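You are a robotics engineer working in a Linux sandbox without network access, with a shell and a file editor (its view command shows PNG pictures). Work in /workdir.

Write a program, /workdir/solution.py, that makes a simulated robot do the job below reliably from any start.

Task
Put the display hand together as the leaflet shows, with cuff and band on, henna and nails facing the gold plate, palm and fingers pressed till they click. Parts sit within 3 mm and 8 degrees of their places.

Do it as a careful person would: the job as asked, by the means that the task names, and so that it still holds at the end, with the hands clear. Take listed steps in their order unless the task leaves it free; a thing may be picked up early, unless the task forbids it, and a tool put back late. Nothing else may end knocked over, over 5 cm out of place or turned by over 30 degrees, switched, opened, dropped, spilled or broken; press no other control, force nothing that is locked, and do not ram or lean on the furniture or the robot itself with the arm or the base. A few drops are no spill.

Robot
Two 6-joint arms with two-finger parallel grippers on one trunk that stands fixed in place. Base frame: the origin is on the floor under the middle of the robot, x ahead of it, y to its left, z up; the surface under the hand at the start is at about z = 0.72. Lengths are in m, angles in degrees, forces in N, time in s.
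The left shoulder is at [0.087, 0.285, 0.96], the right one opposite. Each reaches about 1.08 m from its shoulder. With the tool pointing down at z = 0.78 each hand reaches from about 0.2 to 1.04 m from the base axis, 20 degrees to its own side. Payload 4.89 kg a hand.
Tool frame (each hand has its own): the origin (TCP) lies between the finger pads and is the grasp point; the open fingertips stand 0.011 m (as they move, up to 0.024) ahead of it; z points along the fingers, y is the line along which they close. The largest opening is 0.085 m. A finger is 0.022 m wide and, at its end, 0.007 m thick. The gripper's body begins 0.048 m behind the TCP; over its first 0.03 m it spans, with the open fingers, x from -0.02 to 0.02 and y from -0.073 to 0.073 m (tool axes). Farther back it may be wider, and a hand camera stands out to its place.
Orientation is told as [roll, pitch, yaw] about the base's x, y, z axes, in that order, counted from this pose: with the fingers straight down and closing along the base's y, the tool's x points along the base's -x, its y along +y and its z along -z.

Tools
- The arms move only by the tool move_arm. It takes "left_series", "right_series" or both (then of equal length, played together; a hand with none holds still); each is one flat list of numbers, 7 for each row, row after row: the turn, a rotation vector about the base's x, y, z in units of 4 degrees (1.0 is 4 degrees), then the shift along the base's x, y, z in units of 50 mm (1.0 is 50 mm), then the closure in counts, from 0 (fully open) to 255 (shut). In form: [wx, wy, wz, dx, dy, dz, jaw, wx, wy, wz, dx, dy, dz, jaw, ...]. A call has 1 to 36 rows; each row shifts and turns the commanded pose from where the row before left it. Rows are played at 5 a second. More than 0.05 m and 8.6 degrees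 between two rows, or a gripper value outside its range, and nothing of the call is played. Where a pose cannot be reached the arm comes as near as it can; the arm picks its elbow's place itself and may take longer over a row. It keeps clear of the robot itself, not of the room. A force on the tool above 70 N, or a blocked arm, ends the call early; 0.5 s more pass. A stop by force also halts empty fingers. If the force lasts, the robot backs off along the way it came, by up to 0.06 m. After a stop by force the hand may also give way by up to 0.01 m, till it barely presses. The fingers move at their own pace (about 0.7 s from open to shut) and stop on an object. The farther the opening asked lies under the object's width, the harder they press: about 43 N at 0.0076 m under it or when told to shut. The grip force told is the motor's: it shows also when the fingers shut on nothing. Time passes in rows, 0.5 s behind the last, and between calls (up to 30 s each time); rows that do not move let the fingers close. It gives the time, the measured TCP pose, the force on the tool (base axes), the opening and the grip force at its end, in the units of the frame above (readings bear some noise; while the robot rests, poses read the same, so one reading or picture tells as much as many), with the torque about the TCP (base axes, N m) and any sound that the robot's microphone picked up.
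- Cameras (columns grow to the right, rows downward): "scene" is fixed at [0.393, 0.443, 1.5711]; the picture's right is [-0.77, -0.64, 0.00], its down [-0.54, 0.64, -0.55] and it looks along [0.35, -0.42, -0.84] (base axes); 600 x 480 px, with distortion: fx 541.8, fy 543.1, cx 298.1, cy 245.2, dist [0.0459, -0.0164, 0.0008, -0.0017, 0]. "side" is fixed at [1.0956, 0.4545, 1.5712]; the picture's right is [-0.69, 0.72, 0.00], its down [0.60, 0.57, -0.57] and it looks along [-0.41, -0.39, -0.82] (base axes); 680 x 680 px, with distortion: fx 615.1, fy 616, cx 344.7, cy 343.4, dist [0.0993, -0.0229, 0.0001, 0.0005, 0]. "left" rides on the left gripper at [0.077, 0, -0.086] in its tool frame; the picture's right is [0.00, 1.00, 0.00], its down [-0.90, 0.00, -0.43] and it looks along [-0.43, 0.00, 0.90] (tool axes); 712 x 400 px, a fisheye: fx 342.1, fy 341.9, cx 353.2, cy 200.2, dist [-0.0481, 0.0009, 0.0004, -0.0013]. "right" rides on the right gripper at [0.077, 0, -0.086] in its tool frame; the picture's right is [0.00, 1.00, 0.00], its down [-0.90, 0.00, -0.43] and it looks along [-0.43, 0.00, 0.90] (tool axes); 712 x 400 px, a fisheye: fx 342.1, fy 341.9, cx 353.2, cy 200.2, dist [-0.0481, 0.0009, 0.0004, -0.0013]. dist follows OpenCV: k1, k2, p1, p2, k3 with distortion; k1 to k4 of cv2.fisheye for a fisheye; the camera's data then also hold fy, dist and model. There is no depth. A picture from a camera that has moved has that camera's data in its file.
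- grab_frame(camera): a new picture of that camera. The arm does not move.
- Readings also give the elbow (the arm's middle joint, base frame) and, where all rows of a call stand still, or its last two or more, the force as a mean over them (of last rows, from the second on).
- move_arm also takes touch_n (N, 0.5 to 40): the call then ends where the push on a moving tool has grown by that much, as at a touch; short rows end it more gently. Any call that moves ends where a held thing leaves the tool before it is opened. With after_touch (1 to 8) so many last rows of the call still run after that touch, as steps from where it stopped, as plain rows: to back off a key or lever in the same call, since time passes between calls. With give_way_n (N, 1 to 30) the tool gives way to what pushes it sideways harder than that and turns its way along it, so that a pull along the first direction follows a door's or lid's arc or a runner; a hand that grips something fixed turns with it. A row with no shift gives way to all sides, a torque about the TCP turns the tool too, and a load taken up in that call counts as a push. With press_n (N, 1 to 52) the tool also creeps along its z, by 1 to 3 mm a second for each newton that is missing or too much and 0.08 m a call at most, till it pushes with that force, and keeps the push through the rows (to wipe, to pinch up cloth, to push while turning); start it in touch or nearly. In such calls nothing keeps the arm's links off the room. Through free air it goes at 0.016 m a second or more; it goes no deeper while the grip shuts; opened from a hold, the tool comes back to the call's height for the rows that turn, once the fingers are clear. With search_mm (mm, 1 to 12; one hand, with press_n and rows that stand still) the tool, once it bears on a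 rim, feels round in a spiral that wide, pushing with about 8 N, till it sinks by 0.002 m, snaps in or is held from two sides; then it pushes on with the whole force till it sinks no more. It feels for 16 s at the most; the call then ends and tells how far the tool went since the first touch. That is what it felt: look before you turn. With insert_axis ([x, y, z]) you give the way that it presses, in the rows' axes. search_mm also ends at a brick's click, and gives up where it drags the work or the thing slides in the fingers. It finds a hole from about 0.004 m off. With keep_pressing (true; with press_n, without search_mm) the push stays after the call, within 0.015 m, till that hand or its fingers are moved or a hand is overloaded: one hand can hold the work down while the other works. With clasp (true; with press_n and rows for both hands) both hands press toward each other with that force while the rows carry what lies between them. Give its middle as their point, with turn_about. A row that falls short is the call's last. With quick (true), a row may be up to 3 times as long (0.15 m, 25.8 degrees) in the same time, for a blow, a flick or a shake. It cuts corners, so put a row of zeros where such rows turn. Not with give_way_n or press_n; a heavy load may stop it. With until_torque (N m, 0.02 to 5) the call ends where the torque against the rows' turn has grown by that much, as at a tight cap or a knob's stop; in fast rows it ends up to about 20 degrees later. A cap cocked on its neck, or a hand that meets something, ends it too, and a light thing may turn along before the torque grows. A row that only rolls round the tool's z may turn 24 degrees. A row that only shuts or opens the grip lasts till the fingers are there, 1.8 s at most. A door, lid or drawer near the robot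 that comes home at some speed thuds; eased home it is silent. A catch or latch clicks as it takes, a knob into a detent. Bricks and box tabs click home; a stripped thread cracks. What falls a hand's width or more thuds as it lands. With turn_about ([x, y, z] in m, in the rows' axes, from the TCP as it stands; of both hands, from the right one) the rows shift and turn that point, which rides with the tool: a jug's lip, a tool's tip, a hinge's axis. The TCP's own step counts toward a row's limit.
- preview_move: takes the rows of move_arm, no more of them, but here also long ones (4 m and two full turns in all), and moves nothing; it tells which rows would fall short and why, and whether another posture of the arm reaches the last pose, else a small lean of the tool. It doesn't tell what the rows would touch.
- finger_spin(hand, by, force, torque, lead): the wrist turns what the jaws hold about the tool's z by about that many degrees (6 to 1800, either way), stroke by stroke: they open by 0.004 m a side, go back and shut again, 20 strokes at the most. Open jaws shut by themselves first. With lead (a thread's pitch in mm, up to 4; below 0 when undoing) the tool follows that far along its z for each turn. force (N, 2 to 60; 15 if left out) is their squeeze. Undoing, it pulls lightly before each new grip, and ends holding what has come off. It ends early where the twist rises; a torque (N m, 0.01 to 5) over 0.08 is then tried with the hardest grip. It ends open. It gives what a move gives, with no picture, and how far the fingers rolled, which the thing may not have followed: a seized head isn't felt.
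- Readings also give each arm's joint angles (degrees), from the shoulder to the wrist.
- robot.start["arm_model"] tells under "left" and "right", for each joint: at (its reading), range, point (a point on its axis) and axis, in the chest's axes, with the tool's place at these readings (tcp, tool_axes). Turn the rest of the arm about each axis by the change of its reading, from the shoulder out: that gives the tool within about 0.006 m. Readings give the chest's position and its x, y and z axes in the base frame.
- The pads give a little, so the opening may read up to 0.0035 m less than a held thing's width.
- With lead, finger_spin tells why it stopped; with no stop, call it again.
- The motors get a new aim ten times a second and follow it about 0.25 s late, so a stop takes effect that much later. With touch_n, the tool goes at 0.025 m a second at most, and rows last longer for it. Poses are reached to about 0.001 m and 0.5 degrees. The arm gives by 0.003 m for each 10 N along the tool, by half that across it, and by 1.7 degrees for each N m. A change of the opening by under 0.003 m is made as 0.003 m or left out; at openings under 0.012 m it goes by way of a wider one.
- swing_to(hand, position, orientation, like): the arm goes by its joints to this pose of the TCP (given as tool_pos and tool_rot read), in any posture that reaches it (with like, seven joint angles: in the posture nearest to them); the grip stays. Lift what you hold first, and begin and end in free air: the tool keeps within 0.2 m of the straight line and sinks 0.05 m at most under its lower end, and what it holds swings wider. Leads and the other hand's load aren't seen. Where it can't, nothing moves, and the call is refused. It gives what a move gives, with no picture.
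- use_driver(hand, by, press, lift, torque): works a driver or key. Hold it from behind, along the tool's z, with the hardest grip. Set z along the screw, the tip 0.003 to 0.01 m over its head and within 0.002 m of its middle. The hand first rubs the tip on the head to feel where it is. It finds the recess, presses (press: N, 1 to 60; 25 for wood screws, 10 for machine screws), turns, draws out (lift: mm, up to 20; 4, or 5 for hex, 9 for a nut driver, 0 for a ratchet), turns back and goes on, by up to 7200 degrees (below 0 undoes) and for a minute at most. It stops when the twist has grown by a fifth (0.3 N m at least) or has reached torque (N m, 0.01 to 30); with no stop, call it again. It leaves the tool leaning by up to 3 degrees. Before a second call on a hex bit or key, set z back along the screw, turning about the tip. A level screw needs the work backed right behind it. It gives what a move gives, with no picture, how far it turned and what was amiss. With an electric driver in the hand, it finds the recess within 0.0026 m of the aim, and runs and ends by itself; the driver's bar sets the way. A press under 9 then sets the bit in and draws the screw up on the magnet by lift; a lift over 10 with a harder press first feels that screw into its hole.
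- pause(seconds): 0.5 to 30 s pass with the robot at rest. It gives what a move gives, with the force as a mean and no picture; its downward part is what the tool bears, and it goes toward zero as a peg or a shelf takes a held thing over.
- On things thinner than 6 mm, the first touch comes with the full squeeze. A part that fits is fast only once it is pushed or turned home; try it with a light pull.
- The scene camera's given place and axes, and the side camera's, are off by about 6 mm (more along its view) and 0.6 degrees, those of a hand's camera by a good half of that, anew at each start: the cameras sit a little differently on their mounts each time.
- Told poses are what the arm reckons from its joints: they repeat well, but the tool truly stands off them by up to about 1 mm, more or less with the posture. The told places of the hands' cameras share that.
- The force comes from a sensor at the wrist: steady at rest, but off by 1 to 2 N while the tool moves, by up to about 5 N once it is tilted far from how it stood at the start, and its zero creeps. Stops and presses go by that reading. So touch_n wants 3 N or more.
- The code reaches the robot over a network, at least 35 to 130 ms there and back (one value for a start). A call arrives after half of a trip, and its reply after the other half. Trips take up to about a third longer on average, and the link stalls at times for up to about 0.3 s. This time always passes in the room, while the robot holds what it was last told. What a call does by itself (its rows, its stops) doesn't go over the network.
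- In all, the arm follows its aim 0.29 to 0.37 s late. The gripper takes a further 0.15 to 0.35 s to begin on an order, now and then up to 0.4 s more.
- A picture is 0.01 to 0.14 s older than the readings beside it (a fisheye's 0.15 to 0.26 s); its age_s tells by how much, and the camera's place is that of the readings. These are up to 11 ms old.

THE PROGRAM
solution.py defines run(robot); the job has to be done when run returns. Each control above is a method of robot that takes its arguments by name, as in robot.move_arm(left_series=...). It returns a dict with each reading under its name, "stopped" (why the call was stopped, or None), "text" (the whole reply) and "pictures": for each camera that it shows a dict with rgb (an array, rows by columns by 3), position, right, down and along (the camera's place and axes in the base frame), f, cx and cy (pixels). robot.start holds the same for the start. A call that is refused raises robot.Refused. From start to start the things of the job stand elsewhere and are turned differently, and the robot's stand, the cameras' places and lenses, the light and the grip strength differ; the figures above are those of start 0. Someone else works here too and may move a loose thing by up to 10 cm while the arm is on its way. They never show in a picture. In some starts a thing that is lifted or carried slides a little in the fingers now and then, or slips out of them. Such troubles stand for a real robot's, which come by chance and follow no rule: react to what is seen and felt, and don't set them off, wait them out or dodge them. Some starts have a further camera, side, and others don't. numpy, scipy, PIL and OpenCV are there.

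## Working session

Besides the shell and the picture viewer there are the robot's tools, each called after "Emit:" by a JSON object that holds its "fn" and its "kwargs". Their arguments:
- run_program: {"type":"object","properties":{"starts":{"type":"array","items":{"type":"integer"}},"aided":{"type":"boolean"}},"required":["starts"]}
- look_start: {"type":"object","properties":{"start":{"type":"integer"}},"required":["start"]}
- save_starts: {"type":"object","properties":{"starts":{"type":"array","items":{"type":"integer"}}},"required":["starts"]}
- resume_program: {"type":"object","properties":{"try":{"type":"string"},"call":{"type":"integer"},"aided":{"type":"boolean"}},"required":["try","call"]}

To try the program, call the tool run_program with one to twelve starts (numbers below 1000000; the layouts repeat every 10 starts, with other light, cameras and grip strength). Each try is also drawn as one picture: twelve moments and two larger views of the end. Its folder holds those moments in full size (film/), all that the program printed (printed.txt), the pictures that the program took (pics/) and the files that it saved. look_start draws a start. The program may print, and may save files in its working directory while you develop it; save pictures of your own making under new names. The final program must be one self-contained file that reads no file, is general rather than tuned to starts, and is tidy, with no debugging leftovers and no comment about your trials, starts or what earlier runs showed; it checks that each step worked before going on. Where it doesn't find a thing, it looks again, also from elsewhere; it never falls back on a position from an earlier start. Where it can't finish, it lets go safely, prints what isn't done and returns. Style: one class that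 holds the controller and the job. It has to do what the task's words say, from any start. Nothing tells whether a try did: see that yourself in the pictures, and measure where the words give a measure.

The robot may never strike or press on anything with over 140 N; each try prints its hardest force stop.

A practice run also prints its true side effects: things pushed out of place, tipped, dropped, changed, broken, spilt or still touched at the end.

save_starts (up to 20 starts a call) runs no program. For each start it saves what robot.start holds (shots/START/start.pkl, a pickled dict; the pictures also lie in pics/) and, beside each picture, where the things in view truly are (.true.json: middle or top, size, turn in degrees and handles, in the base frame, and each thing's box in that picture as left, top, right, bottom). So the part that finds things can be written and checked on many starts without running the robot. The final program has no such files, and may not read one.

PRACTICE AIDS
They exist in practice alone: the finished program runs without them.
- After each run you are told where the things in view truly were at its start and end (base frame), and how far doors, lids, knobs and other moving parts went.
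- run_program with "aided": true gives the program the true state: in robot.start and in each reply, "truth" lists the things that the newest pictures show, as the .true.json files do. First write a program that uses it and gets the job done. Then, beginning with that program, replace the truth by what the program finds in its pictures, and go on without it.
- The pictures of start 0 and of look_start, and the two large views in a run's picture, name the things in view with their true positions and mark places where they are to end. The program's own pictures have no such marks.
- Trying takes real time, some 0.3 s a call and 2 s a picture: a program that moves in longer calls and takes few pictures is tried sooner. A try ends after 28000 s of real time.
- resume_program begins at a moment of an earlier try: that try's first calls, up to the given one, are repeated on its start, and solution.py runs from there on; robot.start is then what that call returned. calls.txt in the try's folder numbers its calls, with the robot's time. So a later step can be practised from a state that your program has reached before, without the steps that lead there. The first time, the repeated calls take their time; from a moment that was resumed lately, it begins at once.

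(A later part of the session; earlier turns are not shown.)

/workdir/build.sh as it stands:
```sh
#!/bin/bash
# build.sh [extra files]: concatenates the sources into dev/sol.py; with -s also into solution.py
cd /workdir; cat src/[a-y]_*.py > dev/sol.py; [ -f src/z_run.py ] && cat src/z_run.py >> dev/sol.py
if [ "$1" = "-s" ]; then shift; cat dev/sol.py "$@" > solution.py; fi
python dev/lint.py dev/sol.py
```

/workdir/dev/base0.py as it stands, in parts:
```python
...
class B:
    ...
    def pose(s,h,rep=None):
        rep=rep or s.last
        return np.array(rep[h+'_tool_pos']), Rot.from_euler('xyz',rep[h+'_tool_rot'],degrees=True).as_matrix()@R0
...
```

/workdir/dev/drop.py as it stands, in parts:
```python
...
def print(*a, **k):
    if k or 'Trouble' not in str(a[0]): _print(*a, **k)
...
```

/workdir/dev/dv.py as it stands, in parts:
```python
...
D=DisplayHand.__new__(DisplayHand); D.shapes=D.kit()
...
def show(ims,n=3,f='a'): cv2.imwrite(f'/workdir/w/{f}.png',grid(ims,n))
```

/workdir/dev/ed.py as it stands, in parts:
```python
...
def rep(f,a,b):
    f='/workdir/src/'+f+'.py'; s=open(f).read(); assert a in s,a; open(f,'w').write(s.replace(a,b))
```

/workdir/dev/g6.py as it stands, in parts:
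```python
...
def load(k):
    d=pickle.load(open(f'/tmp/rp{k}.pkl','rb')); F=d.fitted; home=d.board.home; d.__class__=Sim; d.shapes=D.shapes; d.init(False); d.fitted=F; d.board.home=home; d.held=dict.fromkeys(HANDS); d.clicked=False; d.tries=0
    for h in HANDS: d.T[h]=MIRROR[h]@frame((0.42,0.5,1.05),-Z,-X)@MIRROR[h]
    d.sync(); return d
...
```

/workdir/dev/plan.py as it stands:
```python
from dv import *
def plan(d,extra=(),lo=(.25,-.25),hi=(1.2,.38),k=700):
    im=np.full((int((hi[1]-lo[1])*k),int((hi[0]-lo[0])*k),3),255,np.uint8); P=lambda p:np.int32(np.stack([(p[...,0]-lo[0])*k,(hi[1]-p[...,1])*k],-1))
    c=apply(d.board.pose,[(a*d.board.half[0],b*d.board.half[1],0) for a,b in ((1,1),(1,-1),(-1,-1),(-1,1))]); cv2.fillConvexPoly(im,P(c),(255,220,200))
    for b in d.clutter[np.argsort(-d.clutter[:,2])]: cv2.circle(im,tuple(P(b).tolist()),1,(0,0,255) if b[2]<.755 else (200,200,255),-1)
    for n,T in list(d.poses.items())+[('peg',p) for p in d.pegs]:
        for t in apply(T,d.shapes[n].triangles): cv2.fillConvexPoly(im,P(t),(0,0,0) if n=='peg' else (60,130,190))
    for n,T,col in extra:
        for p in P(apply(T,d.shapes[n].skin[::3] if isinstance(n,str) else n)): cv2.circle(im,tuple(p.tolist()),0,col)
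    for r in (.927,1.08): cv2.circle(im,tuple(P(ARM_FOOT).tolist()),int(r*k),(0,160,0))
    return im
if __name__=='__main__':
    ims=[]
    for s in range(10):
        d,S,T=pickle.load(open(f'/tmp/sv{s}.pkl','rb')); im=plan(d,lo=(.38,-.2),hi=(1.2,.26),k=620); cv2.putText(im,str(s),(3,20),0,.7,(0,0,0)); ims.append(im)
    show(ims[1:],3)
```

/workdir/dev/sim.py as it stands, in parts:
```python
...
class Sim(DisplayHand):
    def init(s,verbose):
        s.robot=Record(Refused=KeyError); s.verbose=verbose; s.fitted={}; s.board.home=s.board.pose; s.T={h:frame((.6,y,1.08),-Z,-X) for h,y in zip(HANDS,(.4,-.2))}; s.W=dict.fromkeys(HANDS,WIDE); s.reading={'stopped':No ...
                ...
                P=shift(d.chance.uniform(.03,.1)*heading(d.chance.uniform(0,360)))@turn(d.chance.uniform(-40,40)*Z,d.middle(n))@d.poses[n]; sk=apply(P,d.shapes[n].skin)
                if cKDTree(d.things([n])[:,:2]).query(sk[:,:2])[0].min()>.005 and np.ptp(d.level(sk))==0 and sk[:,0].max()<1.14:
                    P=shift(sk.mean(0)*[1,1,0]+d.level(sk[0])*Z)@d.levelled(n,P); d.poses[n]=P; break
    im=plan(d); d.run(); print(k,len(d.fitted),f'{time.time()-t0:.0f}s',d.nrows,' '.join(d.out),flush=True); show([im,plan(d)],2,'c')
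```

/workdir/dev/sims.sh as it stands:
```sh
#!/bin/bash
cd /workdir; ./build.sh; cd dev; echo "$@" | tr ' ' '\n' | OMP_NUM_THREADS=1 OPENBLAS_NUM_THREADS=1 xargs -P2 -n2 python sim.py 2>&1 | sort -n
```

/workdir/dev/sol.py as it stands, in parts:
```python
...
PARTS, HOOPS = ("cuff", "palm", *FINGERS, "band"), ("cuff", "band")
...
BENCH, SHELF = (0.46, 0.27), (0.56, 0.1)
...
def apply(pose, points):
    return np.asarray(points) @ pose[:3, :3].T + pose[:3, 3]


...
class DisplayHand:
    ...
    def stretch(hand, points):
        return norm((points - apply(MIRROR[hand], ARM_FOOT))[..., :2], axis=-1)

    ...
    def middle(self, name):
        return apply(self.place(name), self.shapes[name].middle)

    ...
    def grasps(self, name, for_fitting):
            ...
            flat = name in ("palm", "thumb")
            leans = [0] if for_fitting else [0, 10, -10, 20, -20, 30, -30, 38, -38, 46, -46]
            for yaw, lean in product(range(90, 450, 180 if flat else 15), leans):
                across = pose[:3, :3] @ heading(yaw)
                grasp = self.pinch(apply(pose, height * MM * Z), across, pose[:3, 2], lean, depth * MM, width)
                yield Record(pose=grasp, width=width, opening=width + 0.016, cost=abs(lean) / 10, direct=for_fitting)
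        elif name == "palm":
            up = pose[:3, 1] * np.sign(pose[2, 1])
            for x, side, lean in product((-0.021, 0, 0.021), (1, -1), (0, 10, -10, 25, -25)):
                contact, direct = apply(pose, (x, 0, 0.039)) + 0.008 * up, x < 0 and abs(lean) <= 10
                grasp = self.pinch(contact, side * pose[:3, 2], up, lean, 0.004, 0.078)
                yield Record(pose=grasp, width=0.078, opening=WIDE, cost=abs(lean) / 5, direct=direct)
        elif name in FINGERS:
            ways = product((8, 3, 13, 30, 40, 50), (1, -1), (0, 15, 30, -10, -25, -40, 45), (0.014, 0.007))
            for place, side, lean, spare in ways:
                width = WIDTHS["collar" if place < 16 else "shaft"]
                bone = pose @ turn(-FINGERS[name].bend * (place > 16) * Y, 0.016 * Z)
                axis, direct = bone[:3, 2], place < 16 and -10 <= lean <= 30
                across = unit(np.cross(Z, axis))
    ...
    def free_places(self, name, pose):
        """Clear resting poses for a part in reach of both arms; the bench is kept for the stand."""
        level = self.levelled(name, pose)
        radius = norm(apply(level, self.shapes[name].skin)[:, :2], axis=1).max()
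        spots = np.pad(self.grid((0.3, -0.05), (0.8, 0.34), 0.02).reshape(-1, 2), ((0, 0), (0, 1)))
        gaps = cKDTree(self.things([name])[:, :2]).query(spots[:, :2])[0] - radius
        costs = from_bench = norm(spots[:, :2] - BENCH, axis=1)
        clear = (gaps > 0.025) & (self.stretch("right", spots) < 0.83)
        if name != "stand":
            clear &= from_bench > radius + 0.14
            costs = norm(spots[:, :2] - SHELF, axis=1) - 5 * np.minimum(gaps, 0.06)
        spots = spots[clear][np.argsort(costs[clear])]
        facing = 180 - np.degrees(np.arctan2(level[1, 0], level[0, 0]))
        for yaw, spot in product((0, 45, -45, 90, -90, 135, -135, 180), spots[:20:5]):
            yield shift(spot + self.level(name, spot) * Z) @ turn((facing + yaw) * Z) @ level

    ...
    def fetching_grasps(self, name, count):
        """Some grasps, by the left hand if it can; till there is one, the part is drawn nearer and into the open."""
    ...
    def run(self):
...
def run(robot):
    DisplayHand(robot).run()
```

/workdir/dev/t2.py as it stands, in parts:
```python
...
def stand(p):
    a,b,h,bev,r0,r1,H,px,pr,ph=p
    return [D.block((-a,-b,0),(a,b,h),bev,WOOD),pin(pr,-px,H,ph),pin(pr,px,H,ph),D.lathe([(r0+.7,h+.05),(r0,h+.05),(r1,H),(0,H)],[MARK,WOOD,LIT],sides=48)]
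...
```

```bash
cd /workdir; cat src/h_find.py
```

```text
    # ---- Finding the parts ----

    def plan_view(self, views, grid, height):
        """The colours that the views show on a level grid over the table, and how much each of them counts."""
        points = np.dstack([grid, np.full(grid.shape[:2], self.table + height)])
        colours, weights = [], []
        for view in views:
            eye, pixels = view.pose[:3, 3], self.project(view, points)
            steepness = unit(eye - points)[..., 2]
            seen = self.framed(view, pixels) & (steepness > 0.5)
            batches = np.array_split(points[seen], 20)
            seen[seen] = ~np.concatenate([self.hidden(eye, batch, view.screens) for batch in batches])
            colours.append(self.colours(view, pixels))
            weights.append(seen * steepness ** 2 + 1e-9)
        return np.array(colours), np.array(weights)

    def wood_map(self, views, grid, height, least=0.04):
        """Near 1 where all views show wood or gold at that height, near 0 over felt and bare table."""
        colours, weights = self.plan_view(views, grid, height)
        wood = np.clip((self.warmth(colours) - least) / 0.22, 0.03, 1)
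        return (np.average(np.sqrt(wood), 0, weights) ** 2 * (weights.sum(0) > 0.01)).astype(np.float32)

    def base_map(self, views, grid, height):
        """The same over the stand's base, which is as warm as the parts but darker; 0 beside it."""
        over = self.over_base(np.dstack([grid, grid[..., 0]]))
        colours, weights = self.plan_view(views, grid[over][None], height + BASE - FELT)
        green, wood = colours[..., 1] + 1, np.zeros(over.shape, np.float32)
        light = np.clip(green / np.percentile(green, 30, axis=2, keepdims=True) - 1.3, 0, 1)
        wood[over] = np.ravel(np.average(light, 0, weights) * (weights.sum(0) > 0.01))
        return wood

    @staticmethod
    def grid(low, high, cell):
        return np.dstack(np.meshgrid(np.arange(low[0], high[0], cell), np.arange(low[1], high[1], cell)))

    def balance(self, hand, views):
        """Sets the camera's colour gains so that the table comes out grey."""
        colours, weights = self.plan_view(views, self.grid(*WORK_AREA, 0.01), 0)
        colours = colours[(weights > 0.01) & (colours.max(-1) < 248)]
        table = np.median(colours[colours.mean(1) > np.percentile(colours.mean(1), 65)], 0)
        gains = (table.mean() / table).astype(np.float32)
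        self.gains[hand] = self.gains[hand] * gains
        for view in views:
            view.image = view.image * gains

    def find_board(self, views):
        grid = self.grid(*WORK_AREA, 2 * CELL)
        colours, weights = self.plan_view(views, grid, FELT)
        blue = (self.warmth(colours) < -0.3) & (colours[..., 2] > 1.2 * colours[..., 1])
        blue = (np.average(blue, 0, weights) > 0.5) & (weights.sum(0) > 0.01)
        count, labels, stats, _ = cv2.connectedComponentsWithStats(blue.astype(np.uint8))
        if count < 2:
            raise RuntimeError("the board is not to be seen")
        middle, size, angle = cv2.minAreaRect(grid[labels == 1 + stats[1:, -1].argmax()].astype(np.float32))
        angle = (angle + 90 * (size[0] >= size[1])) % 180 - 90
        pose = shift((*middle, self.table)) @ turn(angle * Z)
        if "post" in self.poses:
            self.poses["post"] = pose @ inv(self.board.pose) @ self.poses["post"]
        home = self.board.home if self.board else pose
        self.board = Record(pose=pose, half=np.sort(size)[::-1] / 2 + RIM, home=home)

    def off_board(self, points):
        """How far points lie beside the board; negative over it."""
        return (np.abs(apply(inv(self.board.pose), points)[..., :2]) - self.board.half).max(-1)

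    def over_base(self, points):
        if "stand" not in self.poses:
            return np.zeros(np.shape(points)[:-1], bool)
        return (np.abs(apply(inv(self.poses["stand"]), points)[..., :2]) < self.shapes["stand"].high[:2]).all(-1)

    def level(self, name, points):
        """The height of what a part would rest on at these points: table, felt or the stand's base."""
        return self.table + FELT * (self.off_board(points) < 0) + BASE * (name != "stand") * self.over_base(points)

    def rested(self, name, pose):
        """The pose, set upright and raised or lowered onto its support where it is all but so."""
        shape = self.shapes[name]
        levels = self.level(name, apply(pose, shape.skin))
        if np.ptp(levels) > 0:
            return pose
        if pose[2, 2] > 0.997:
            pose = frame(apply(pose, shape.middle), Z, pose[:3, 0]) @ shift(-shape.middle)
        gap = apply(pose, shape.skin)[:, 2].min() - levels[0]
        if name == "band" and gap > POST / 2:
            gap -= POST
        return shift(-gap * Z) @ pose if abs(gap) < 3 * MM else pose

    def find_leaflet(self, points):
        """The leaning sheet among the points that were seen in two views, as balls."""
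        points = points[(np.abs(points - (0.75, 0, self.table + 0.25)) < (0.5, 0.45, 0.17)).all(1)]
        best = points[:0]
        for a, b, c in np.random.default_rng(0).choice(points, (300, 3)) if len(points) else []:
            normal = unit(np.cross(b - a, c - a))
            flat = points[np.abs((points - a) @ normal) < 3 * MM]
            if norm(normal[:2]) > 0.4 and len(flat) > len(best):
                best = flat
        if len(best) < 50:
            raise RuntimeError("the leaflet is not to be seen")
        sheet = best[cKDTree(best).query(best, 6)[0][:, -1] < 0.03]
        normal = np.linalg.svd(sheet - sheet.mean(0), full_matrices=False)[2][2]
        normal *= np.sign(normal[2])
        plane = frame(sheet.mean(0), normal, np.cross(Z, normal))
        spread = apply(inv(plane), sheet)
        foot = (self.table - plane[2, 3]) / plane[2, 1]
        face = self.grid((spread[:, 0].min() - 0.02, foot), spread.max(0)[:2] + (0.02, 0.04), 0.008).reshape(-1, 2)
        return self.balls(apply(plane, np.column_stack([face, np.full(len(face), -0.004)])), 0.006)

    def map_clutter(self, views):
        """The leaflet, the board's rim and, as low columns, whatever else stands beside the board."""
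        grid = self.grid(*WORK_AREA, 0.01)
        colours, weights = self.plan_view(views, grid, 0.045)
        spots = np.dstack([grid, np.full(grid.shape[:2], self.table)])
        self.clutter = self.leaflet
        strange = ((np.average(np.abs(self.warmth(colours)) > 0.3, 0, weights) > 0.6) & (weights.sum(0) > 0.01)
                   & (self.off_board(spots) > 0.01) & (cKDTree(self.things()[:, :2]).query(grid)[0] > 0.02))
        strange = cv2.dilate(cv2.erode(strange.astype(np.uint8), np.ones((5, 5))), np.ones((3, 3))) > 0
        columns = self.balls([spots[strange] + up * Z for up in (0.02, 0.035, 0.05)], 0.008)
        corners = np.array([(1, 1, 1), (-1, 1, 1), (-1, -1, 1), (1, -1, 1)]) * [*self.board.half + MM, FELT - 2.5 * MM]
        rim = self.balls(apply(self.board.pose, np.linspace(corners, np.roll(corners, 1, 0), 120)))
        self.clutter = np.vstack([self.leaflet, columns, rim])

    def rests(self, name):
        """The ways in which a part lies or stands: its pose over the support, and the turns that tell it apart."""
        around = range(0, 360, 10)
        if name == "thumb":
            ways = [(89, 13, around), (-89, -13, around), (110, -90, around), (0, 0, around[::3])]
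        elif name in FINGERS:
            ways = [(92, 0, around), (0, 0, [0])]
        elif name == "palm":
            ways = [(tip, 0, range(0, 360, 8)) for tip in (90, -90, 0)]
        else:
            ways = [(0, 0, range(0, 180, 5) if name == "stand" else [0])]
        for tip, roll, yaws in ways:
            pose = turn(tip * X) @ turn(roll * Z) @ shift(-self.shapes[name].middle)
            yield shift(-apply(pose, self.shapes[name].skin)[:, 2].min() * Z) @ pose, yaws

    def footprint(self, name, pose, corner, size, above=-np.inf):
        mask = np.zeros(size, np.uint8)
        triangles = apply(pose, self.shapes[name].triangles)
        for triangle in triangles[triangles[..., 2].max(1) > above]:
            cv2.fillConvexPoly(mask, np.int32((triangle[:, :2] - corner) / CELL * 16), 1, shift=4)
        return mask

    def guesses(self, name, grid, maps):
        """The resting poses whose footprint stands out best in the low or the high wood map."""
        half = int(norm(self.shapes[name].high - self.shapes[name].low) / 2 / CELL) + 5
        for rest, yaws in self.rests(name):
            upright = rest[2, 2] > 0.9 and name in (*FINGERS, "palm")
            mask = self.footprint(name, rest, -half * CELL, (2 * half + 1,) * 2, SLICES[1] - FELT if upright else -1)
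            core = mask if name == "cuff" else cv2.erode(mask, cv2.getStructuringElement(cv2.MORPH_CROSS, (3, 3)))
            border = cv2.dilate(mask, cv2.getStructuringElement(cv2.MORPH_ELLIPSE, (7, 7))) - mask
            if name == "band":
                cv2.circle(border, (half, half), 5, 0, -1)
            template = np.float32(core / core.sum() - border / border.sum())
            turns = [cv2.getRotationMatrix2D((half, half), -yaw, 1) for yaw in yaws]
            turned = [cv2.warpAffine(template, matrix, mask.shape) for matrix in turns]
            scores = np.array([cv2.filter2D(maps[int(upright)], -1, kernel) for kernel in turned])
            for _ in range({"stand": 4, "cuff": 4, "peg": 14}.get(name, 9)):
                k, row, column = np.unravel_index(scores.argmax(), scores.shape)
                if scores[k, row, column] < 0.12:
                    break
                spot = np.array([*grid[row, column], 0])
                pose = shift(spot + self.level(name, spot) * Z) @ turn(yaws[k] * Z)
                variants = [np.eye(4)]
                if name == "band":
                    variants.append(shift(POST * Z))
                elif name in FINGERS and not upright:
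                    variants.append(turn(180 * Z))
                for variant in variants:
                    yield scores[k, row, column], pose @ variant @ rest
                alike = np.cos(np.radians(np.array(yaws) - yaws[k])) > (0.9 if name == "palm" else -2)
                scores[alike[:, None, None] & (norm(grid - spot[:2], axis=2) < 0.014)] = 0

    def candidates(self, name, views, grid, maps, screens=()):
        """Fitted poses of a part with their scores."""
        shape = self.shapes[name]
        for contrast, guess in self.guesses(name, grid, maps):
            middle = apply(guess, shape.middle)
            near = [view for view in views if self.framed(view, self.project(view, middle), 15)]
            near.sort(key=lambda view: norm(view.pose[:3, 3] - middle))
            slack = (3, 3, 0.1, 0.1, 0.1, 0.1) if name == "peg" else (4, 4, 2, 4, 4, 8)
            pose, share = self.fit(shape, guess, near[:4], slack, (9, 7, 4, 3)[name != "palm":], screens)
            if name in FINGERS and share > 0.35:
                pose, agreement = self.face_nail(name, pose, near[:4])
                share += 0.15 * agreement
            elif name == "band" and share > 0.35:
                share *= self.gilded(pose, near[:4])
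            yield Record(name=name, pose=pose, share=share, score=share + 0.5 * contrast)

    def gilded(self, pose, views):
        """Whether the views show gold where a band with this pose would be, which tells it from its bare post."""
        rims = product(range(0, 360, 10), ((9.6, 8), (10.7, 6), (10.7, 2)))
        points, colours = apply(pose, [(radius * heading(angle) + z * Z) * MM for angle, (radius, z) in rims]), []
        for view in views:
            pixels = self.project(view, points)
            triangles = np.vstack([view.screens, apply(pose, self.shapes["band"].triangles)])
            seen = self.framed(view, pixels) & ~self.hidden(view.pose[:3, 3], points, triangles)
            colours += list(self.colours(view, pixels[None])[0, seen])
        return bool(colours) and np.median([(green + 12) / (blue + 12) for _, green, blue in colours]) > 1.035

    def unexplained(self, wood):
        """A wood map without the parts that have been found."""
        for name, pose in self.placed(["post", *self.fitted]).items():
            wood = wood * (cv2.dilate(self.footprint(name, pose, WORK_AREA[0], wood.shape), None) == 0)
        return wood

    def allot(self, found):
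        """Of candidates for several parts, those that suit best together, one part to a spot; then all the others."""
        found = sorted((each for each in found if each.share > 0.4 and not self.overlaps(each.name, each.pose)),
                       key=lambda each: -each.score)
        middles = np.array([apply(each.pose, self.shapes[each.name].middle) for each in found])
        scores, best = np.zeros((len(self.shapes), len(found))), {}
        for each, middle in zip(found, middles):
            cell = list(self.shapes).index(each.name), np.argmax(norm(middles - middle, axis=1) < 0.012)
            scores[cell] = best.setdefault(cell, each).score
        chosen = [best[cell] for cell in zip(*linear_sum_assignment(scores, maximize=True)) if cell in best]
        return sorted(chosen, key=lambda each: -each.score) + found

    def find_parts(self, views, names):
        """Finds the named parts in pictures of the whole table, the large ones first; no two may overlap."""
        grid = self.grid(*WORK_AREA, CELL)
        free = cKDTree(self.leaflet[self.leaflet[:, 2] > self.table + 0.015, :2]).query(grid)[0] > 0.006
        maps = [self.wood_map(views, grid, height) * free for height in SLICES]
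        maps[0][np.abs(self.off_board(np.dstack([grid, free])) + RIM / 2) < RIM / 2 + CELL] *= 0.4
        base = [self.base_map(views, grid, height) if self.fitted else 0 for height in SLICES]
        for group in (["stand"], ["palm"], ["cuff"], list(FINGERS), ["band"]):
            left_over = [self.unexplained(wood) + on_base for wood, on_base in zip(maps, base)]
            found = [each for name in group if name in names for each in self.candidates(name, views, grid, left_over)]
            for each in self.allot(found):
                if each.name not in self.poses and not self.overlaps(each.name, each.pose):
                    self.poses[each.name] = self.rested(each.name, each.pose)
                    self.log("found", each.name, each.pose, each.share, each.score)

    def find_stand(self, views, before):
        """Finds the stand, first where it was before; if it was moved, it is taken to be turned as little as can be."""
        if before is None:
            self.find_parts(views, ["stand"])
            return self.face_plate(views)
        self.poses["stand"] = before
        self.poses["stand"], share = self.fit(self.shapes["stand"], before, views, (4, 4, FIXED, FIXED, FIXED, 4),
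                                              screens=self.screens(["stand"]))
        self.log("stand", "stand", self.poses["stand"], share)
        if share < 0.45:
            del self.poses["stand"]
            self.find_parts(views, ["stand"])
            if self.place("stand")[:3, 0] @ before[:3, 0] < 0:
                self.poses["stand"] = self.poses["stand"] @ turn(180 * Z)

    def survey(self, views=None):
        """Finds everything on the table anew."""
        if not views:
            views = self.overview("left", SIGHTS["left"]) + (self.overview("right", BEHIND) if self.fitted else [])
        self.find_board(views)
        before, self.poses = self.poses, {name: self.poses[name] for name in self.poses.keys() & {"post"}}
        try:
            self.find_stand(views, before.get("stand"))
        except RuntimeError:
            self.poses = before
            raise
        for view, name in product(views, self.fitted):
            bounds = np.array([[self.shapes[name].low, self.shapes[name].high]])
            view.screens = np.vstack([view.screens, self.box_triangles(self.place(name), bounds)])
        self.find_parts(views, [name for name in PARTS if name not in self.fitted])
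        self.find_pegs(views)
        for name in list(self.poses):
            self.note_holder(name)
        self.map_clutter(views)

    def note_holder(self, name):
        """A band that lies raised over the board tells where its post is, and a finger that stands there, its peg."""
        pose = self.poses[name]
        if self.off_board(pose[:3, 3]) < 0 and self.upright(name):
            if name in FINGERS:
                self.pegs.append(pose)
            elif name == "band" and pose[2, 3] > self.table + FELT + POST / 2:
                self.poses["post"] = shift(pose[:3, 3])

    def find_pegs(self, views):
        grid = self.grid(*WORK_AREA, CELL)
        wood = self.unexplained(self.wood_map(views, grid, SLICES[0], -0.25))
        wood[self.off_board(np.dstack([grid, wood])) > -0.015] = 0
        found = self.candidates("peg", views, grid, [wood], self.screens())
        self.pegs = [each.pose for each in found if each.score > 0.7 and not self.overlaps("peg", each.pose)]

    def screens(self, but=()):
        return [apply(pose, self.shapes[name].triangles) for name, pose in self.placed(but).items()]

    def face_plate(self, views):
        """Turns the stand's pose round if the gold plate is on its other side. Tells whether the views show that."""
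        evidence = 0
        for view, (sign, yaw) in product(views, ((1, 0), (-1, 180))):
            pose = self.place("stand") @ turn(yaw * Z)
            points = apply(pose, [[(x * MM, -0.05, z * MM) for x in range(-50, 51, 2)] for z in (8, 10, 12)])
            pixels = self.project(view, points)
            squareness = unit(points[1, 25] - view.pose[:3, 3]) @ pose[:3, 1]
            covered = self.hidden(view.pose[:3, 3], points[1], view.screens).any()
            if squareness > 0.15 and self.framed(view, pixels).all() and not covered:
                colours = self.colours(view, pixels).mean(0)
                yellow = (colours[:, 1] - colours[:, 2]) / (colours.sum(1) + 15)
                evidence += sign * squareness * (yellow[16:35].mean() - yellow[np.r_[:8, -8:0]].mean() - 0.04)
        if evidence < 0:
            self.poses["stand"] = self.poses["stand"] @ turn(180 * Z)
        return abs(evidence) > 0.01

    @staticmethod
    def nail_likeness(colours, name):
        """How surely colours are those of a finger's nail, by their hue as it departs from the wood's."""
        hue = np.log((colours[..., ::2] + 12) / (colours[..., 1:2] + 12)) - WOOD_HUE
        way = heading(FINGERS[name].nail)[:2]
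        return np.clip((hue @ way - 0.2) / 0.25, 0, 1) * np.clip((unit(hue) @ way - 0.8) / 0.1, 0, 1)

    def fingertip_sights(self, end, views):
        """Rays at a fingertip (point in mm and way, in the tip's frame), their colours and where they meet wood."""
        window, sights = self.grid((-0.012,) * 2, (0.012,) * 2, 0.4 * MM), []
        for view in views:
            eye = view.pose[:3, 3]
            points = end[:3, 3] + window @ frame(eye, end[:3, 3] - eye, view.pose[:3, 0])[:3, :2].T
            pixels = self.project(view, points)
            seen = self.framed(view, pixels)
            seen[seen] = ~self.hidden(eye, points[seen], view.screens)
            sights.append((points[seen], unit(points[seen] - eye), self.colours(view, pixels)[seen]))
        points, ways, colours = map(np.concatenate, zip(*sights))
        points, ways, wood = apply(inv(end), points) / MM, ways @ end[:3, :3], np.full(len(points), -40.0)
        for _ in range(40):
            at = points + wood[:, None] * ways
            wood += np.minimum(norm(np.maximum(at * [1, 1, 0.91], [-np.inf, -np.inf, 0]), axis=1) - 6.95, 5)
        return points, ways, colours, wood

    def face_nail(self, name, pose, views):
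        """Rolls a finger's pose till its nail covers the nail-coloured pixels. Returns it and how well they agree."""
        finger = FINGERS[name]
        end = pose @ turn(-finger.bend * Y, 0.016 * Z) @ shift((finger.length - 8.4) * MM * Z)
        points, ways, colours, wood = self.fingertip_sights(end, views)

        def nail(roll):
            local = np.diag(1 / np.append(NAIL_SIZE, 1)) @ inv(turn(roll * Z) @ shift(NAIL_PLACE))
            start, way = apply(local, points), ways @ local[:3, :3].T
            a, b = np.sum(way * way, 1), np.sum(start * way, 1)
            inside = 1 - np.sum(start * start, 1) + b * b / a
            entry = -b / a - np.sqrt(np.maximum(inside, 0) / a)
            return np.clip(0.5 + 3 * inside, 0, 1) * np.clip(0.5 + 3 * (wood - entry), 0, 1)

        covers = {roll: nail(roll) for roll in range(-180, 180, 6) if abs(roll) < 30 or not finger.bend}
        likeness = self.nail_likeness(colours, name) * np.max(list(covers.values()), 0)
        agreement, roll = max((2 * cover @ likeness / (cover @ cover + likeness @ likeness + 10), roll)
                              for roll, cover in covers.items())
        if agreement < 0.25:
            return pose, agreement
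        # The border between varnish and wood tells the roll best, whatever is behind the finger.
        weights = np.where(wood < 15, 1, 0.03)
        pure = [np.average(colours, 0, weights * share + 1e-9)
                for share in (covers[roll] * likeness, (1 - covers[roll]) * (1 - likeness) * (wood < 15))]
        amounts = np.maximum(colours @ np.linalg.pinv(pure), 1e-6)
        varnish = np.where(wood < 15, amounts[:, 0] / amounts.sum(1), likeness)
        roll = min(roll + np.arange(-12, 12.1, 0.5), key=lambda roll: weights @ (nail(roll) - varnish) ** 2)
        return end @ turn(roll * Z) @ inv(end) @ pose, agreement

    def overlaps(self, name, pose):
        """Whether a part with this pose would take up the room of another thing; lying on top of that is all right."""
        mine = apply(pose, self.shapes[name].skin)
        others = np.vstack([mine[:0], *(apply(at, self.shapes[other].skin) for other, at in self.placed().items())])
        others = others[(others[:, 2] > mine[:, 2].min() + 3 * MM) & (others[:, 2] < mine[:, 2].max() + 0.02)]
        return np.mean(cKDTree(others[:, :2]).query(mine[:, :2])[0] < 2 * MM) > 0.3
```

```bash
cd /workdir; sed -i 's/np.ptp(d.level(sk))==0/np.ptp(d.level(n,sk))==0/; s/d.level(sk\[0\])/d.level(n,sk[0])/' dev/sim.py; ./build.sh; cd dev; time python sim.py 6 2>&1 | tail -30; cat g6.py
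```

```text
Traceback (most recent call last):
  File "/workdir/dev/sim.py", line 50, in mount
    super().mount(n)
    ~~~~~~~~~~~~~^^^
  File "/workdir/dev/sol.py", line 1599, in mount
    self.take(name)
    ~~~~~~~~~^^^^^^
  File "/workdir/dev/sol.py", line 1362, in take
    self.carry_near(name)
    ~~~~~~~~~~~~~~~^^^^^^
  File "/workdir/dev/sol.py", line 1268, in carry_near
    raise RuntimeError(f"no way to bring the {name} near")
RuntimeError: no way to bring the palm near
6 8 17s 3256 l:index(2,13) @0.34,0.07 l:stand(0,50) @0.46,0.27 l:ring(3,49) @0.72,0.03 l:band(46,16) @0.58,0.05 l:cuff(11,28) @0.78,-0.03 r:cuff(0,10) ldrag-palm[-35.   0.]lean50 ldrag-palm[-120.    0.]lean43 !nopost-left !!no way to bring the palm near l:thumb(10,4) l:index(2,50) r:middle(0,43) l:ring(2,38) l:little(1,8) @0.73,0.04 l:little(2,41) r:band(0,32)
"""Kinematic check: parts dropped around the stand."""
from sim import *
import signal
def load(k):
    d=pickle.load(open(f'/tmp/rp{k}.pkl','rb')); F=d.fitted; home=d.board.home; d.__class__=Sim; d.shapes=D.shapes; d.init(False); d.fitted=F; d.board.home=home; d.held=dict.fromkeys(HANDS); d.clicked=False; d.tries=0
    for h in HANDS: d.T[h]=MIRROR[h]@frame((0.42,0.5,1.05),-Z,-X)@MIRROR[h]
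    d.sync(); return d
def go(d,n):
    t=time.time()
    try: d.take(n); ok='ok'
    except RuntimeError as e: ok='FAIL '+str(e)
    return f"{ok} {time.time()-t:.0f}s {' '.join(d.out)}"
if __name__=='__main__':
  for a in sys.argv[1:]:
    if ':' in a:
        k,n=a.split(':'); d=load(k)
        if n=='middle': d.poses[n]=shift((.497,.24,.74))@turn(171*Z)
        print(a,go(d,n),flush=True); continue
    rng=np.random.default_rng(int(a)); n=PARTS[rng.integers(1,8)]; d=load('47_56'); d.chance=rng; S=d.poses['stand']
    for m in PARTS[:PARTS.index(n)]:
        d.poses.pop(m,None); d.fitted[m]=inv(S)@d.seat(m)[1]
    if n=='palm': d.fitted.pop('palm'); 
    if n!='thumb': d.poses.pop('thumb',None)
    d.poses.pop(n,None); balls=d.things(); tree=cKDTree(balls[:,:3])
    while True:
        spot=np.array([*(BENCH+rng.normal(size=2)*(.06,.06)*(1.5 if n=='palm' else 1)+(0,-.04)),0]); rest=list(d.rests(n))[rng.integers(0,2) if n in('palm','thumb') else 0][0]
        P=shift(spot+d.level(n,spot)*Z)@turn(rng.uniform(0,360)*Z)@rest; sk=apply(P,d.shapes[n].skin); dist,i=tree.query(sk[sk[:,2]>sk[:,2].min()+.004])
        if np.ptp(d.level(n,sk))==0 and (dist-balls[i,3]).min()>.003 and not d.overlaps(n,P) and sk[:,0].min()>.24 and sk[:,1].max()<.44: break
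    d.poses[n]=P; print(a,n,(spot[:2]-BENCH).round(2).tolist(),'base'*int(d.over_base(spot)),go(d,n),flush=True)
real	0m17.343s
user	0m17.161s
sys	0m0.255s
```

```bash
cd /workdir/dev; cat > h1.py <<'EOF'
from sim import *
class S2(Sim):
    def carry_near(s,n):
        if n=='palm':
            g=s.fetching_grasps(n,30); P=list(s.free_places(n,s.poses[n])); print('grasps',len(g),[(x.hand,x.direct,round(np.degrees(np.arccos(-x.pose[2,2])))) for x in g],'places',len(P),[tuple(p[:2,3].round(2)) for p in P[:4]], s.middle(n), s.stretch('left',s.middle(n)))
            show([plan(s)],1,'c')
        super().carry_near(n)
for k in map(int,sys.argv[1:]):
    d,S,T=pickle.load(open(f'/tmp/sv{k%10}.pkl','rb')); d.__class__=S2; d.shapes=D.shapes; d.init(False); d.chance=np.random.default_rng(k); d.run(); print(d.out)
EOF
python h1.py 6; grep -n "def show" -A8 dv.py
```

```text
grasps 4 [('left', False, 24), ('left', False, 24), ('left', False, 24), ('left', False, 24)] places 0 [] [ 0.9  -0.08  0.74] 0.9736719957190534
['l:index(2,13)', '@0.34,0.07', 'l:stand(0,50)', '@0.46,0.27', 'l:ring(3,49)', '@0.72,0.03', 'l:band(46,16)', '@0.58,0.05', 'l:cuff(11,28)', '@0.78,-0.03', 'r:cuff(0,10)', 'ldrag-palm[-35.   0.]lean50', 'ldrag-palm[-120.    0.]lean43', '!nopost-left', '!!no way to bring the palm near', 'l:thumb(10,4)', 'l:index(2,50)', 'r:middle(0,43)', 'l:ring(2,38)', 'l:little(1,8)', '@0.73,0.04', 'l:little(2,41)', 'r:band(0,32)']
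36:def show(ims,n=3,f='a'): cv2.imwrite(f'/workdir/w/{f}.png',grid(ims,n))
```

View /workdir/w/c.png

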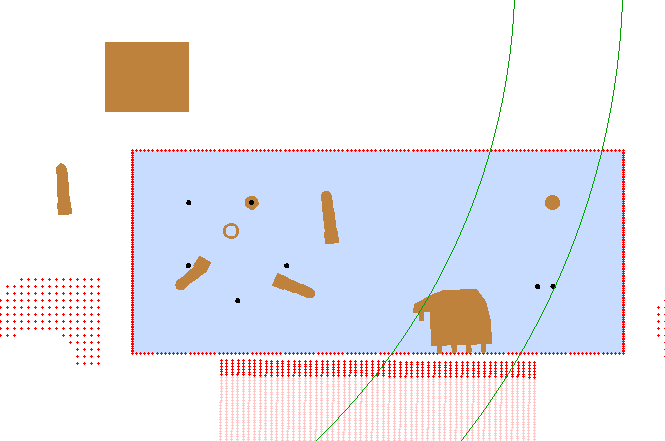

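```bash
cd /workdir/dev; cat ed.py; python - <<'EOF'
from ed import *
rep('i_handle','''        """Clear resting poses for a part in reach of both arms; the bench is kept for the stand."""''','''        """Clear resting poses for a part, first those in reach of both arms; the bench is kept for the stand."""''')
rep('i_handle','''        clear = (gaps > 0.025) & (self.stretch("right", spots) < 0.83)
        if name != "stand":
            clear &= from_bench > radius + 0.14
            costs = norm(spots[:, :2] - SHELF, axis=1) - 5 * np.minimum(gaps, 0.06)
''','''        far = self.stretch("right", spots) > 0.83
        clear = (gaps > 0.025) & ~(far & (name in ("stand", *HOOPS)))
        if name != "stand":
            clear &= from_bench > radius + 0.14
            costs = norm(spots[:, :2] - SHELF, axis=1) - 5 * np.minimum(gaps, 0.06) + far
''')
EOF
cd ..; git status 2>/dev/null | head -1; time dev/sims.sh 0 1 2 3 4 5 6 7 8 9
```

```text
def sub(f,a,b,new):
    f='/workdir/src/'+f+'.py'; s=open(f).read(); i=s.index(a); j=s.index(b,i) if b else len(s); open(f,'w').write(s[:i]+new+s[j:])
def rep(f,a,b):
    f='/workdir/src/'+f+'.py'; s=open(f).read(); assert a in s,a; open(f,'w').write(s.replace(a,b))
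0 8 13s 3143 l:index(26,2) @0.34,0.07 l:stand(0,48) @0.46,0.29 l:band(38,10) @0.58,0.03 l:cuff(10,25) @0.70,0.09 r:cuff(0,33) l:palm(10,22) l:thumb(0,8) l:index(2,50) r:middle(0,43) l:ring(4,4) @0.71,0.05 l:ring(2,40) l:little(2,40) r:band(0,34)
1 8 10s 2848 l:stand(0,43) @0.46,0.27 l:band(38,21) @0.58,0.03 l:cuff(20,11) @0.72,0.07 r:cuff(0,45) l:palm(2,22) l:thumb(2,20) l:index(2,15) r:middle(0,43) l:ring(13,5) l:little(2,15) r:band(0,38)
2 8 10s 2803 l:stand(0,44) @0.46,0.27 l:band(38,37) @0.70,0.09 l:cuff(21,16) @0.34,0.11 r:cuff(0,50) l:palm(0,15) l:thumb(1,8) l:index(11,3) r:middle(0,43) l:ring(3,22) l:little(2,14) r:band(0,44)
3 8 11s 3107 l:stand(0,43) @0.46,0.27 l:band(38,40) @0.70,0.09 l:cuff(0,9) @0.34,0.11 r:cuff(0,50) l:palm(24,50) @0.29,0.07 l:palm(0,43) l:thumb(1,32) l:index(1,13) r:middle(0,43) l:ring(2,5) l:little(0,4) @0.60,0.01 l:little(2,36) r:band(0,44)
4 8 18s 2992 l:stand(0,50) @0.46,0.27 l:band(46,32) @0.56,0.05 l:cuff(10,28) @0.72,0.07 r:cuff(0,36) ldrag-palm[-104.   60.]lean35 l:palm(0,35) l:thumb(1,12) l:index(10,5) r:middle(0,43) l:ring(3,50) l:little(1,5) r:band(0,19)
5 8 19s 3113 l:index(8,5) @0.34,0.15 l:stand(0,43) @0.46,0.27 l:band(38,43) @0.58,0.03 l:cuff(10,50) @0.72,0.07 r:cuff(0,48) PULL ldrag-palm[-120.    0.]lean50 ldrag-palm[-92.  77.]lean35 l:palm(1,50) l:thumb(13,6) l:index(2,50) r:middle(0,43) l:ring(3,11) l:little(2,15) r:band(0,39)
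6 8 20s 3500 l:index(2,13) @0.34,0.07 l:stand(0,50) @0.46,0.27 l:ring(3,49) @0.72,0.03 l:band(46,16) @0.58,0.05 l:cuff(11,28) @0.78,-0.03 r:cuff(0,10) ldrag-palm[-35.   0.]lean50 ldrag-palm[-120.    0.]lean43 !nopost-left l:palm(24,15) @0.67,0.25 l:palm(0,50) l:thumb(10,4) l:index(2,50) r:middle(0,43) l:ring(2,38) l:little(1,8) @0.73,0.04 l:little(2,41) r:band(0,32)
7 8 16s 3064 l:stand(10,50) @0.46,0.27 l:band(38,43) @0.70,0.07 l:cuff(9,15) @0.34,0.09 r:cuff(0,39) ldrag-palm[-41. 113.]lean35 l:palm(2,50) l:thumb(0,27) l:index(1,9) @0.35,0.14 l:index(2,41) r:middle(0,43) l:ring(2,26) l:little(2,25) r:band(0,50)
8 8 12s 3001 l:index(1,4) @0.37,0.09 l:stand(0,46) @0.46,0.27 l:band(38,27) @0.70,0.09 l:cuff(0,7) @0.76,0.01 r:cuff(0,40) l:palm(11,50) l:thumb(1,9) l:index(2,43) r:middle(0,43) l:ring(3,24) l:little(2,6) r:band(0,44)
9 8 18s 2978 l:stand(0,50) @0.46,0.27 l:band(38,43) @0.58,0.03 l:cuff(10,26) @0.34,0.09 r:cuff(0,39) ldrag-palm[-118.  -21.]lean50 ldrag-palm[-77.  92.]lean35 l:palm(0,38) l:thumb(2,34) l:index(1,7) r:middle(0,43) l:ring(13,5) l:little(2,50) r:band(0,39)
real	1m28.846s
user	2m25.673s
sys	0m1.686s
```

```bash
cd /workdir/dev; ls /tmp/rp*.pkl; python g6.py 50_40:palm; python - <<'EOF'
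from ed import *
rep('i_handle','''product((-0.021, 0, 0.021), (1, -1), (0, 10, -10, 25, -25)):
                contact, direct = apply(pose, (x, 0, 0.039)) + 0.008 * up, x < 0 and abs(lean) <= 10
''','''product((-0.021, 0, 0.021), (1, -1), (0, 10, -10)):
                contact, direct = apply(pose, (x, 0, 0.039)) + 0.008 * up, x < 0
''')
EOF
cd ..; ./build.sh; cd dev; python g6.py 50_40:palm; python - <<'EOF'
import numpy as np
print([a for a in range(120) if np.random.default_rng(a).integers(1,8)==1])
EOF
```

```text
/tmp/rp40_17.pkl
/tmp/rp41_20.pkl
/tmp/rp42_110.pkl
/tmp/rp43_232.pkl
/tmp/rp43_29.pkl
/tmp/rp43_53.pkl
/tmp/rp44_185.pkl
/tmp/rp44_97.pkl
/tmp/rp47_56.pkl
/tmp/rp48_119.pkl
/tmp/rp48_62.pkl
/tmp/rp50_40.pkl
/tmp/rp51_126.pkl
/tmp/rp51_182.pkl
/tmp/rp52_16.pkl
/tmp/rp52_30.pkl
50_40:palm ok 3s ldrag-palm[17. 47.]lean0 l:palm(1,21)
50_40:palm ok 3s ldrag-palm[17. 47.]lean0 l:palm(1,21)
[11, 23, 27, 30, 34, 35, 42, 47, 48, 49, 57, 69, 77, 79, 81, 94, 97, 107, 108, 117]
```

```bash
cd /workdir/dev; echo 11 23 27 30 34 35 42 47 48 49 57 69 77 79 81 94 97 107 108 117 | tr ' ' '\n' | OMP_NUM_THREADS=1 OPENBLAS_NUM_THREADS=1 xargs -P2 -n5 python g6.py 2>&1 | sort -n
```

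```text
11 palm [0.12, 0.07]  ok 1s l:palm(0,49)
23 palm [-0.11, -0.19]  ok 1s l:palm(0,23)
27 palm [-0.11, -0.21]  ok 1s l:palm(0,25)
30 palm [-0.14, -0.06]  ok 1s l:palm(0,36)
34 palm [-0.1, -0.16]  ok 1s l:palm(0,45)
35 palm [0.13, -0.04]  ok 1s l:palm(0,30)
42 palm [0.26, -0.0]  ok 1s l:palm(0,50)
47 palm [-0.13, -0.11]  ok 1s l:palm(0,41)
48 palm [0.12, -0.02]  ok 1s l:palm(0,16)
49 palm [0.11, 0.11]  ok 1s l:palm(0,50)
57 palm [0.04, 0.1]  ok 1s l:palm(0,12)
69 palm [-0.14, 0.05]  ok 1s l:palm(10,50)
77 palm [-0.16, -0.13]  ok 1s l:palm(0,50)
79 palm [0.18, -0.03]  ok 1s l:palm(0,32)
81 palm [0.12, -0.01]  ok 1s l:palm(0,11)
94 palm [-0.09, -0.11]  ok 1s l:palm(0,40)
97 palm [-0.11, -0.12]  ok 1s l:palm(0,50)
107 palm [-0.17, -0.04]  ok 1s l:palm(10,50)
108 palm [-0.08, 0.1]  ok 1s l:palm(0,24)
117 palm [0.12, 0.0]  ok 1s l:palm(0,32)
```

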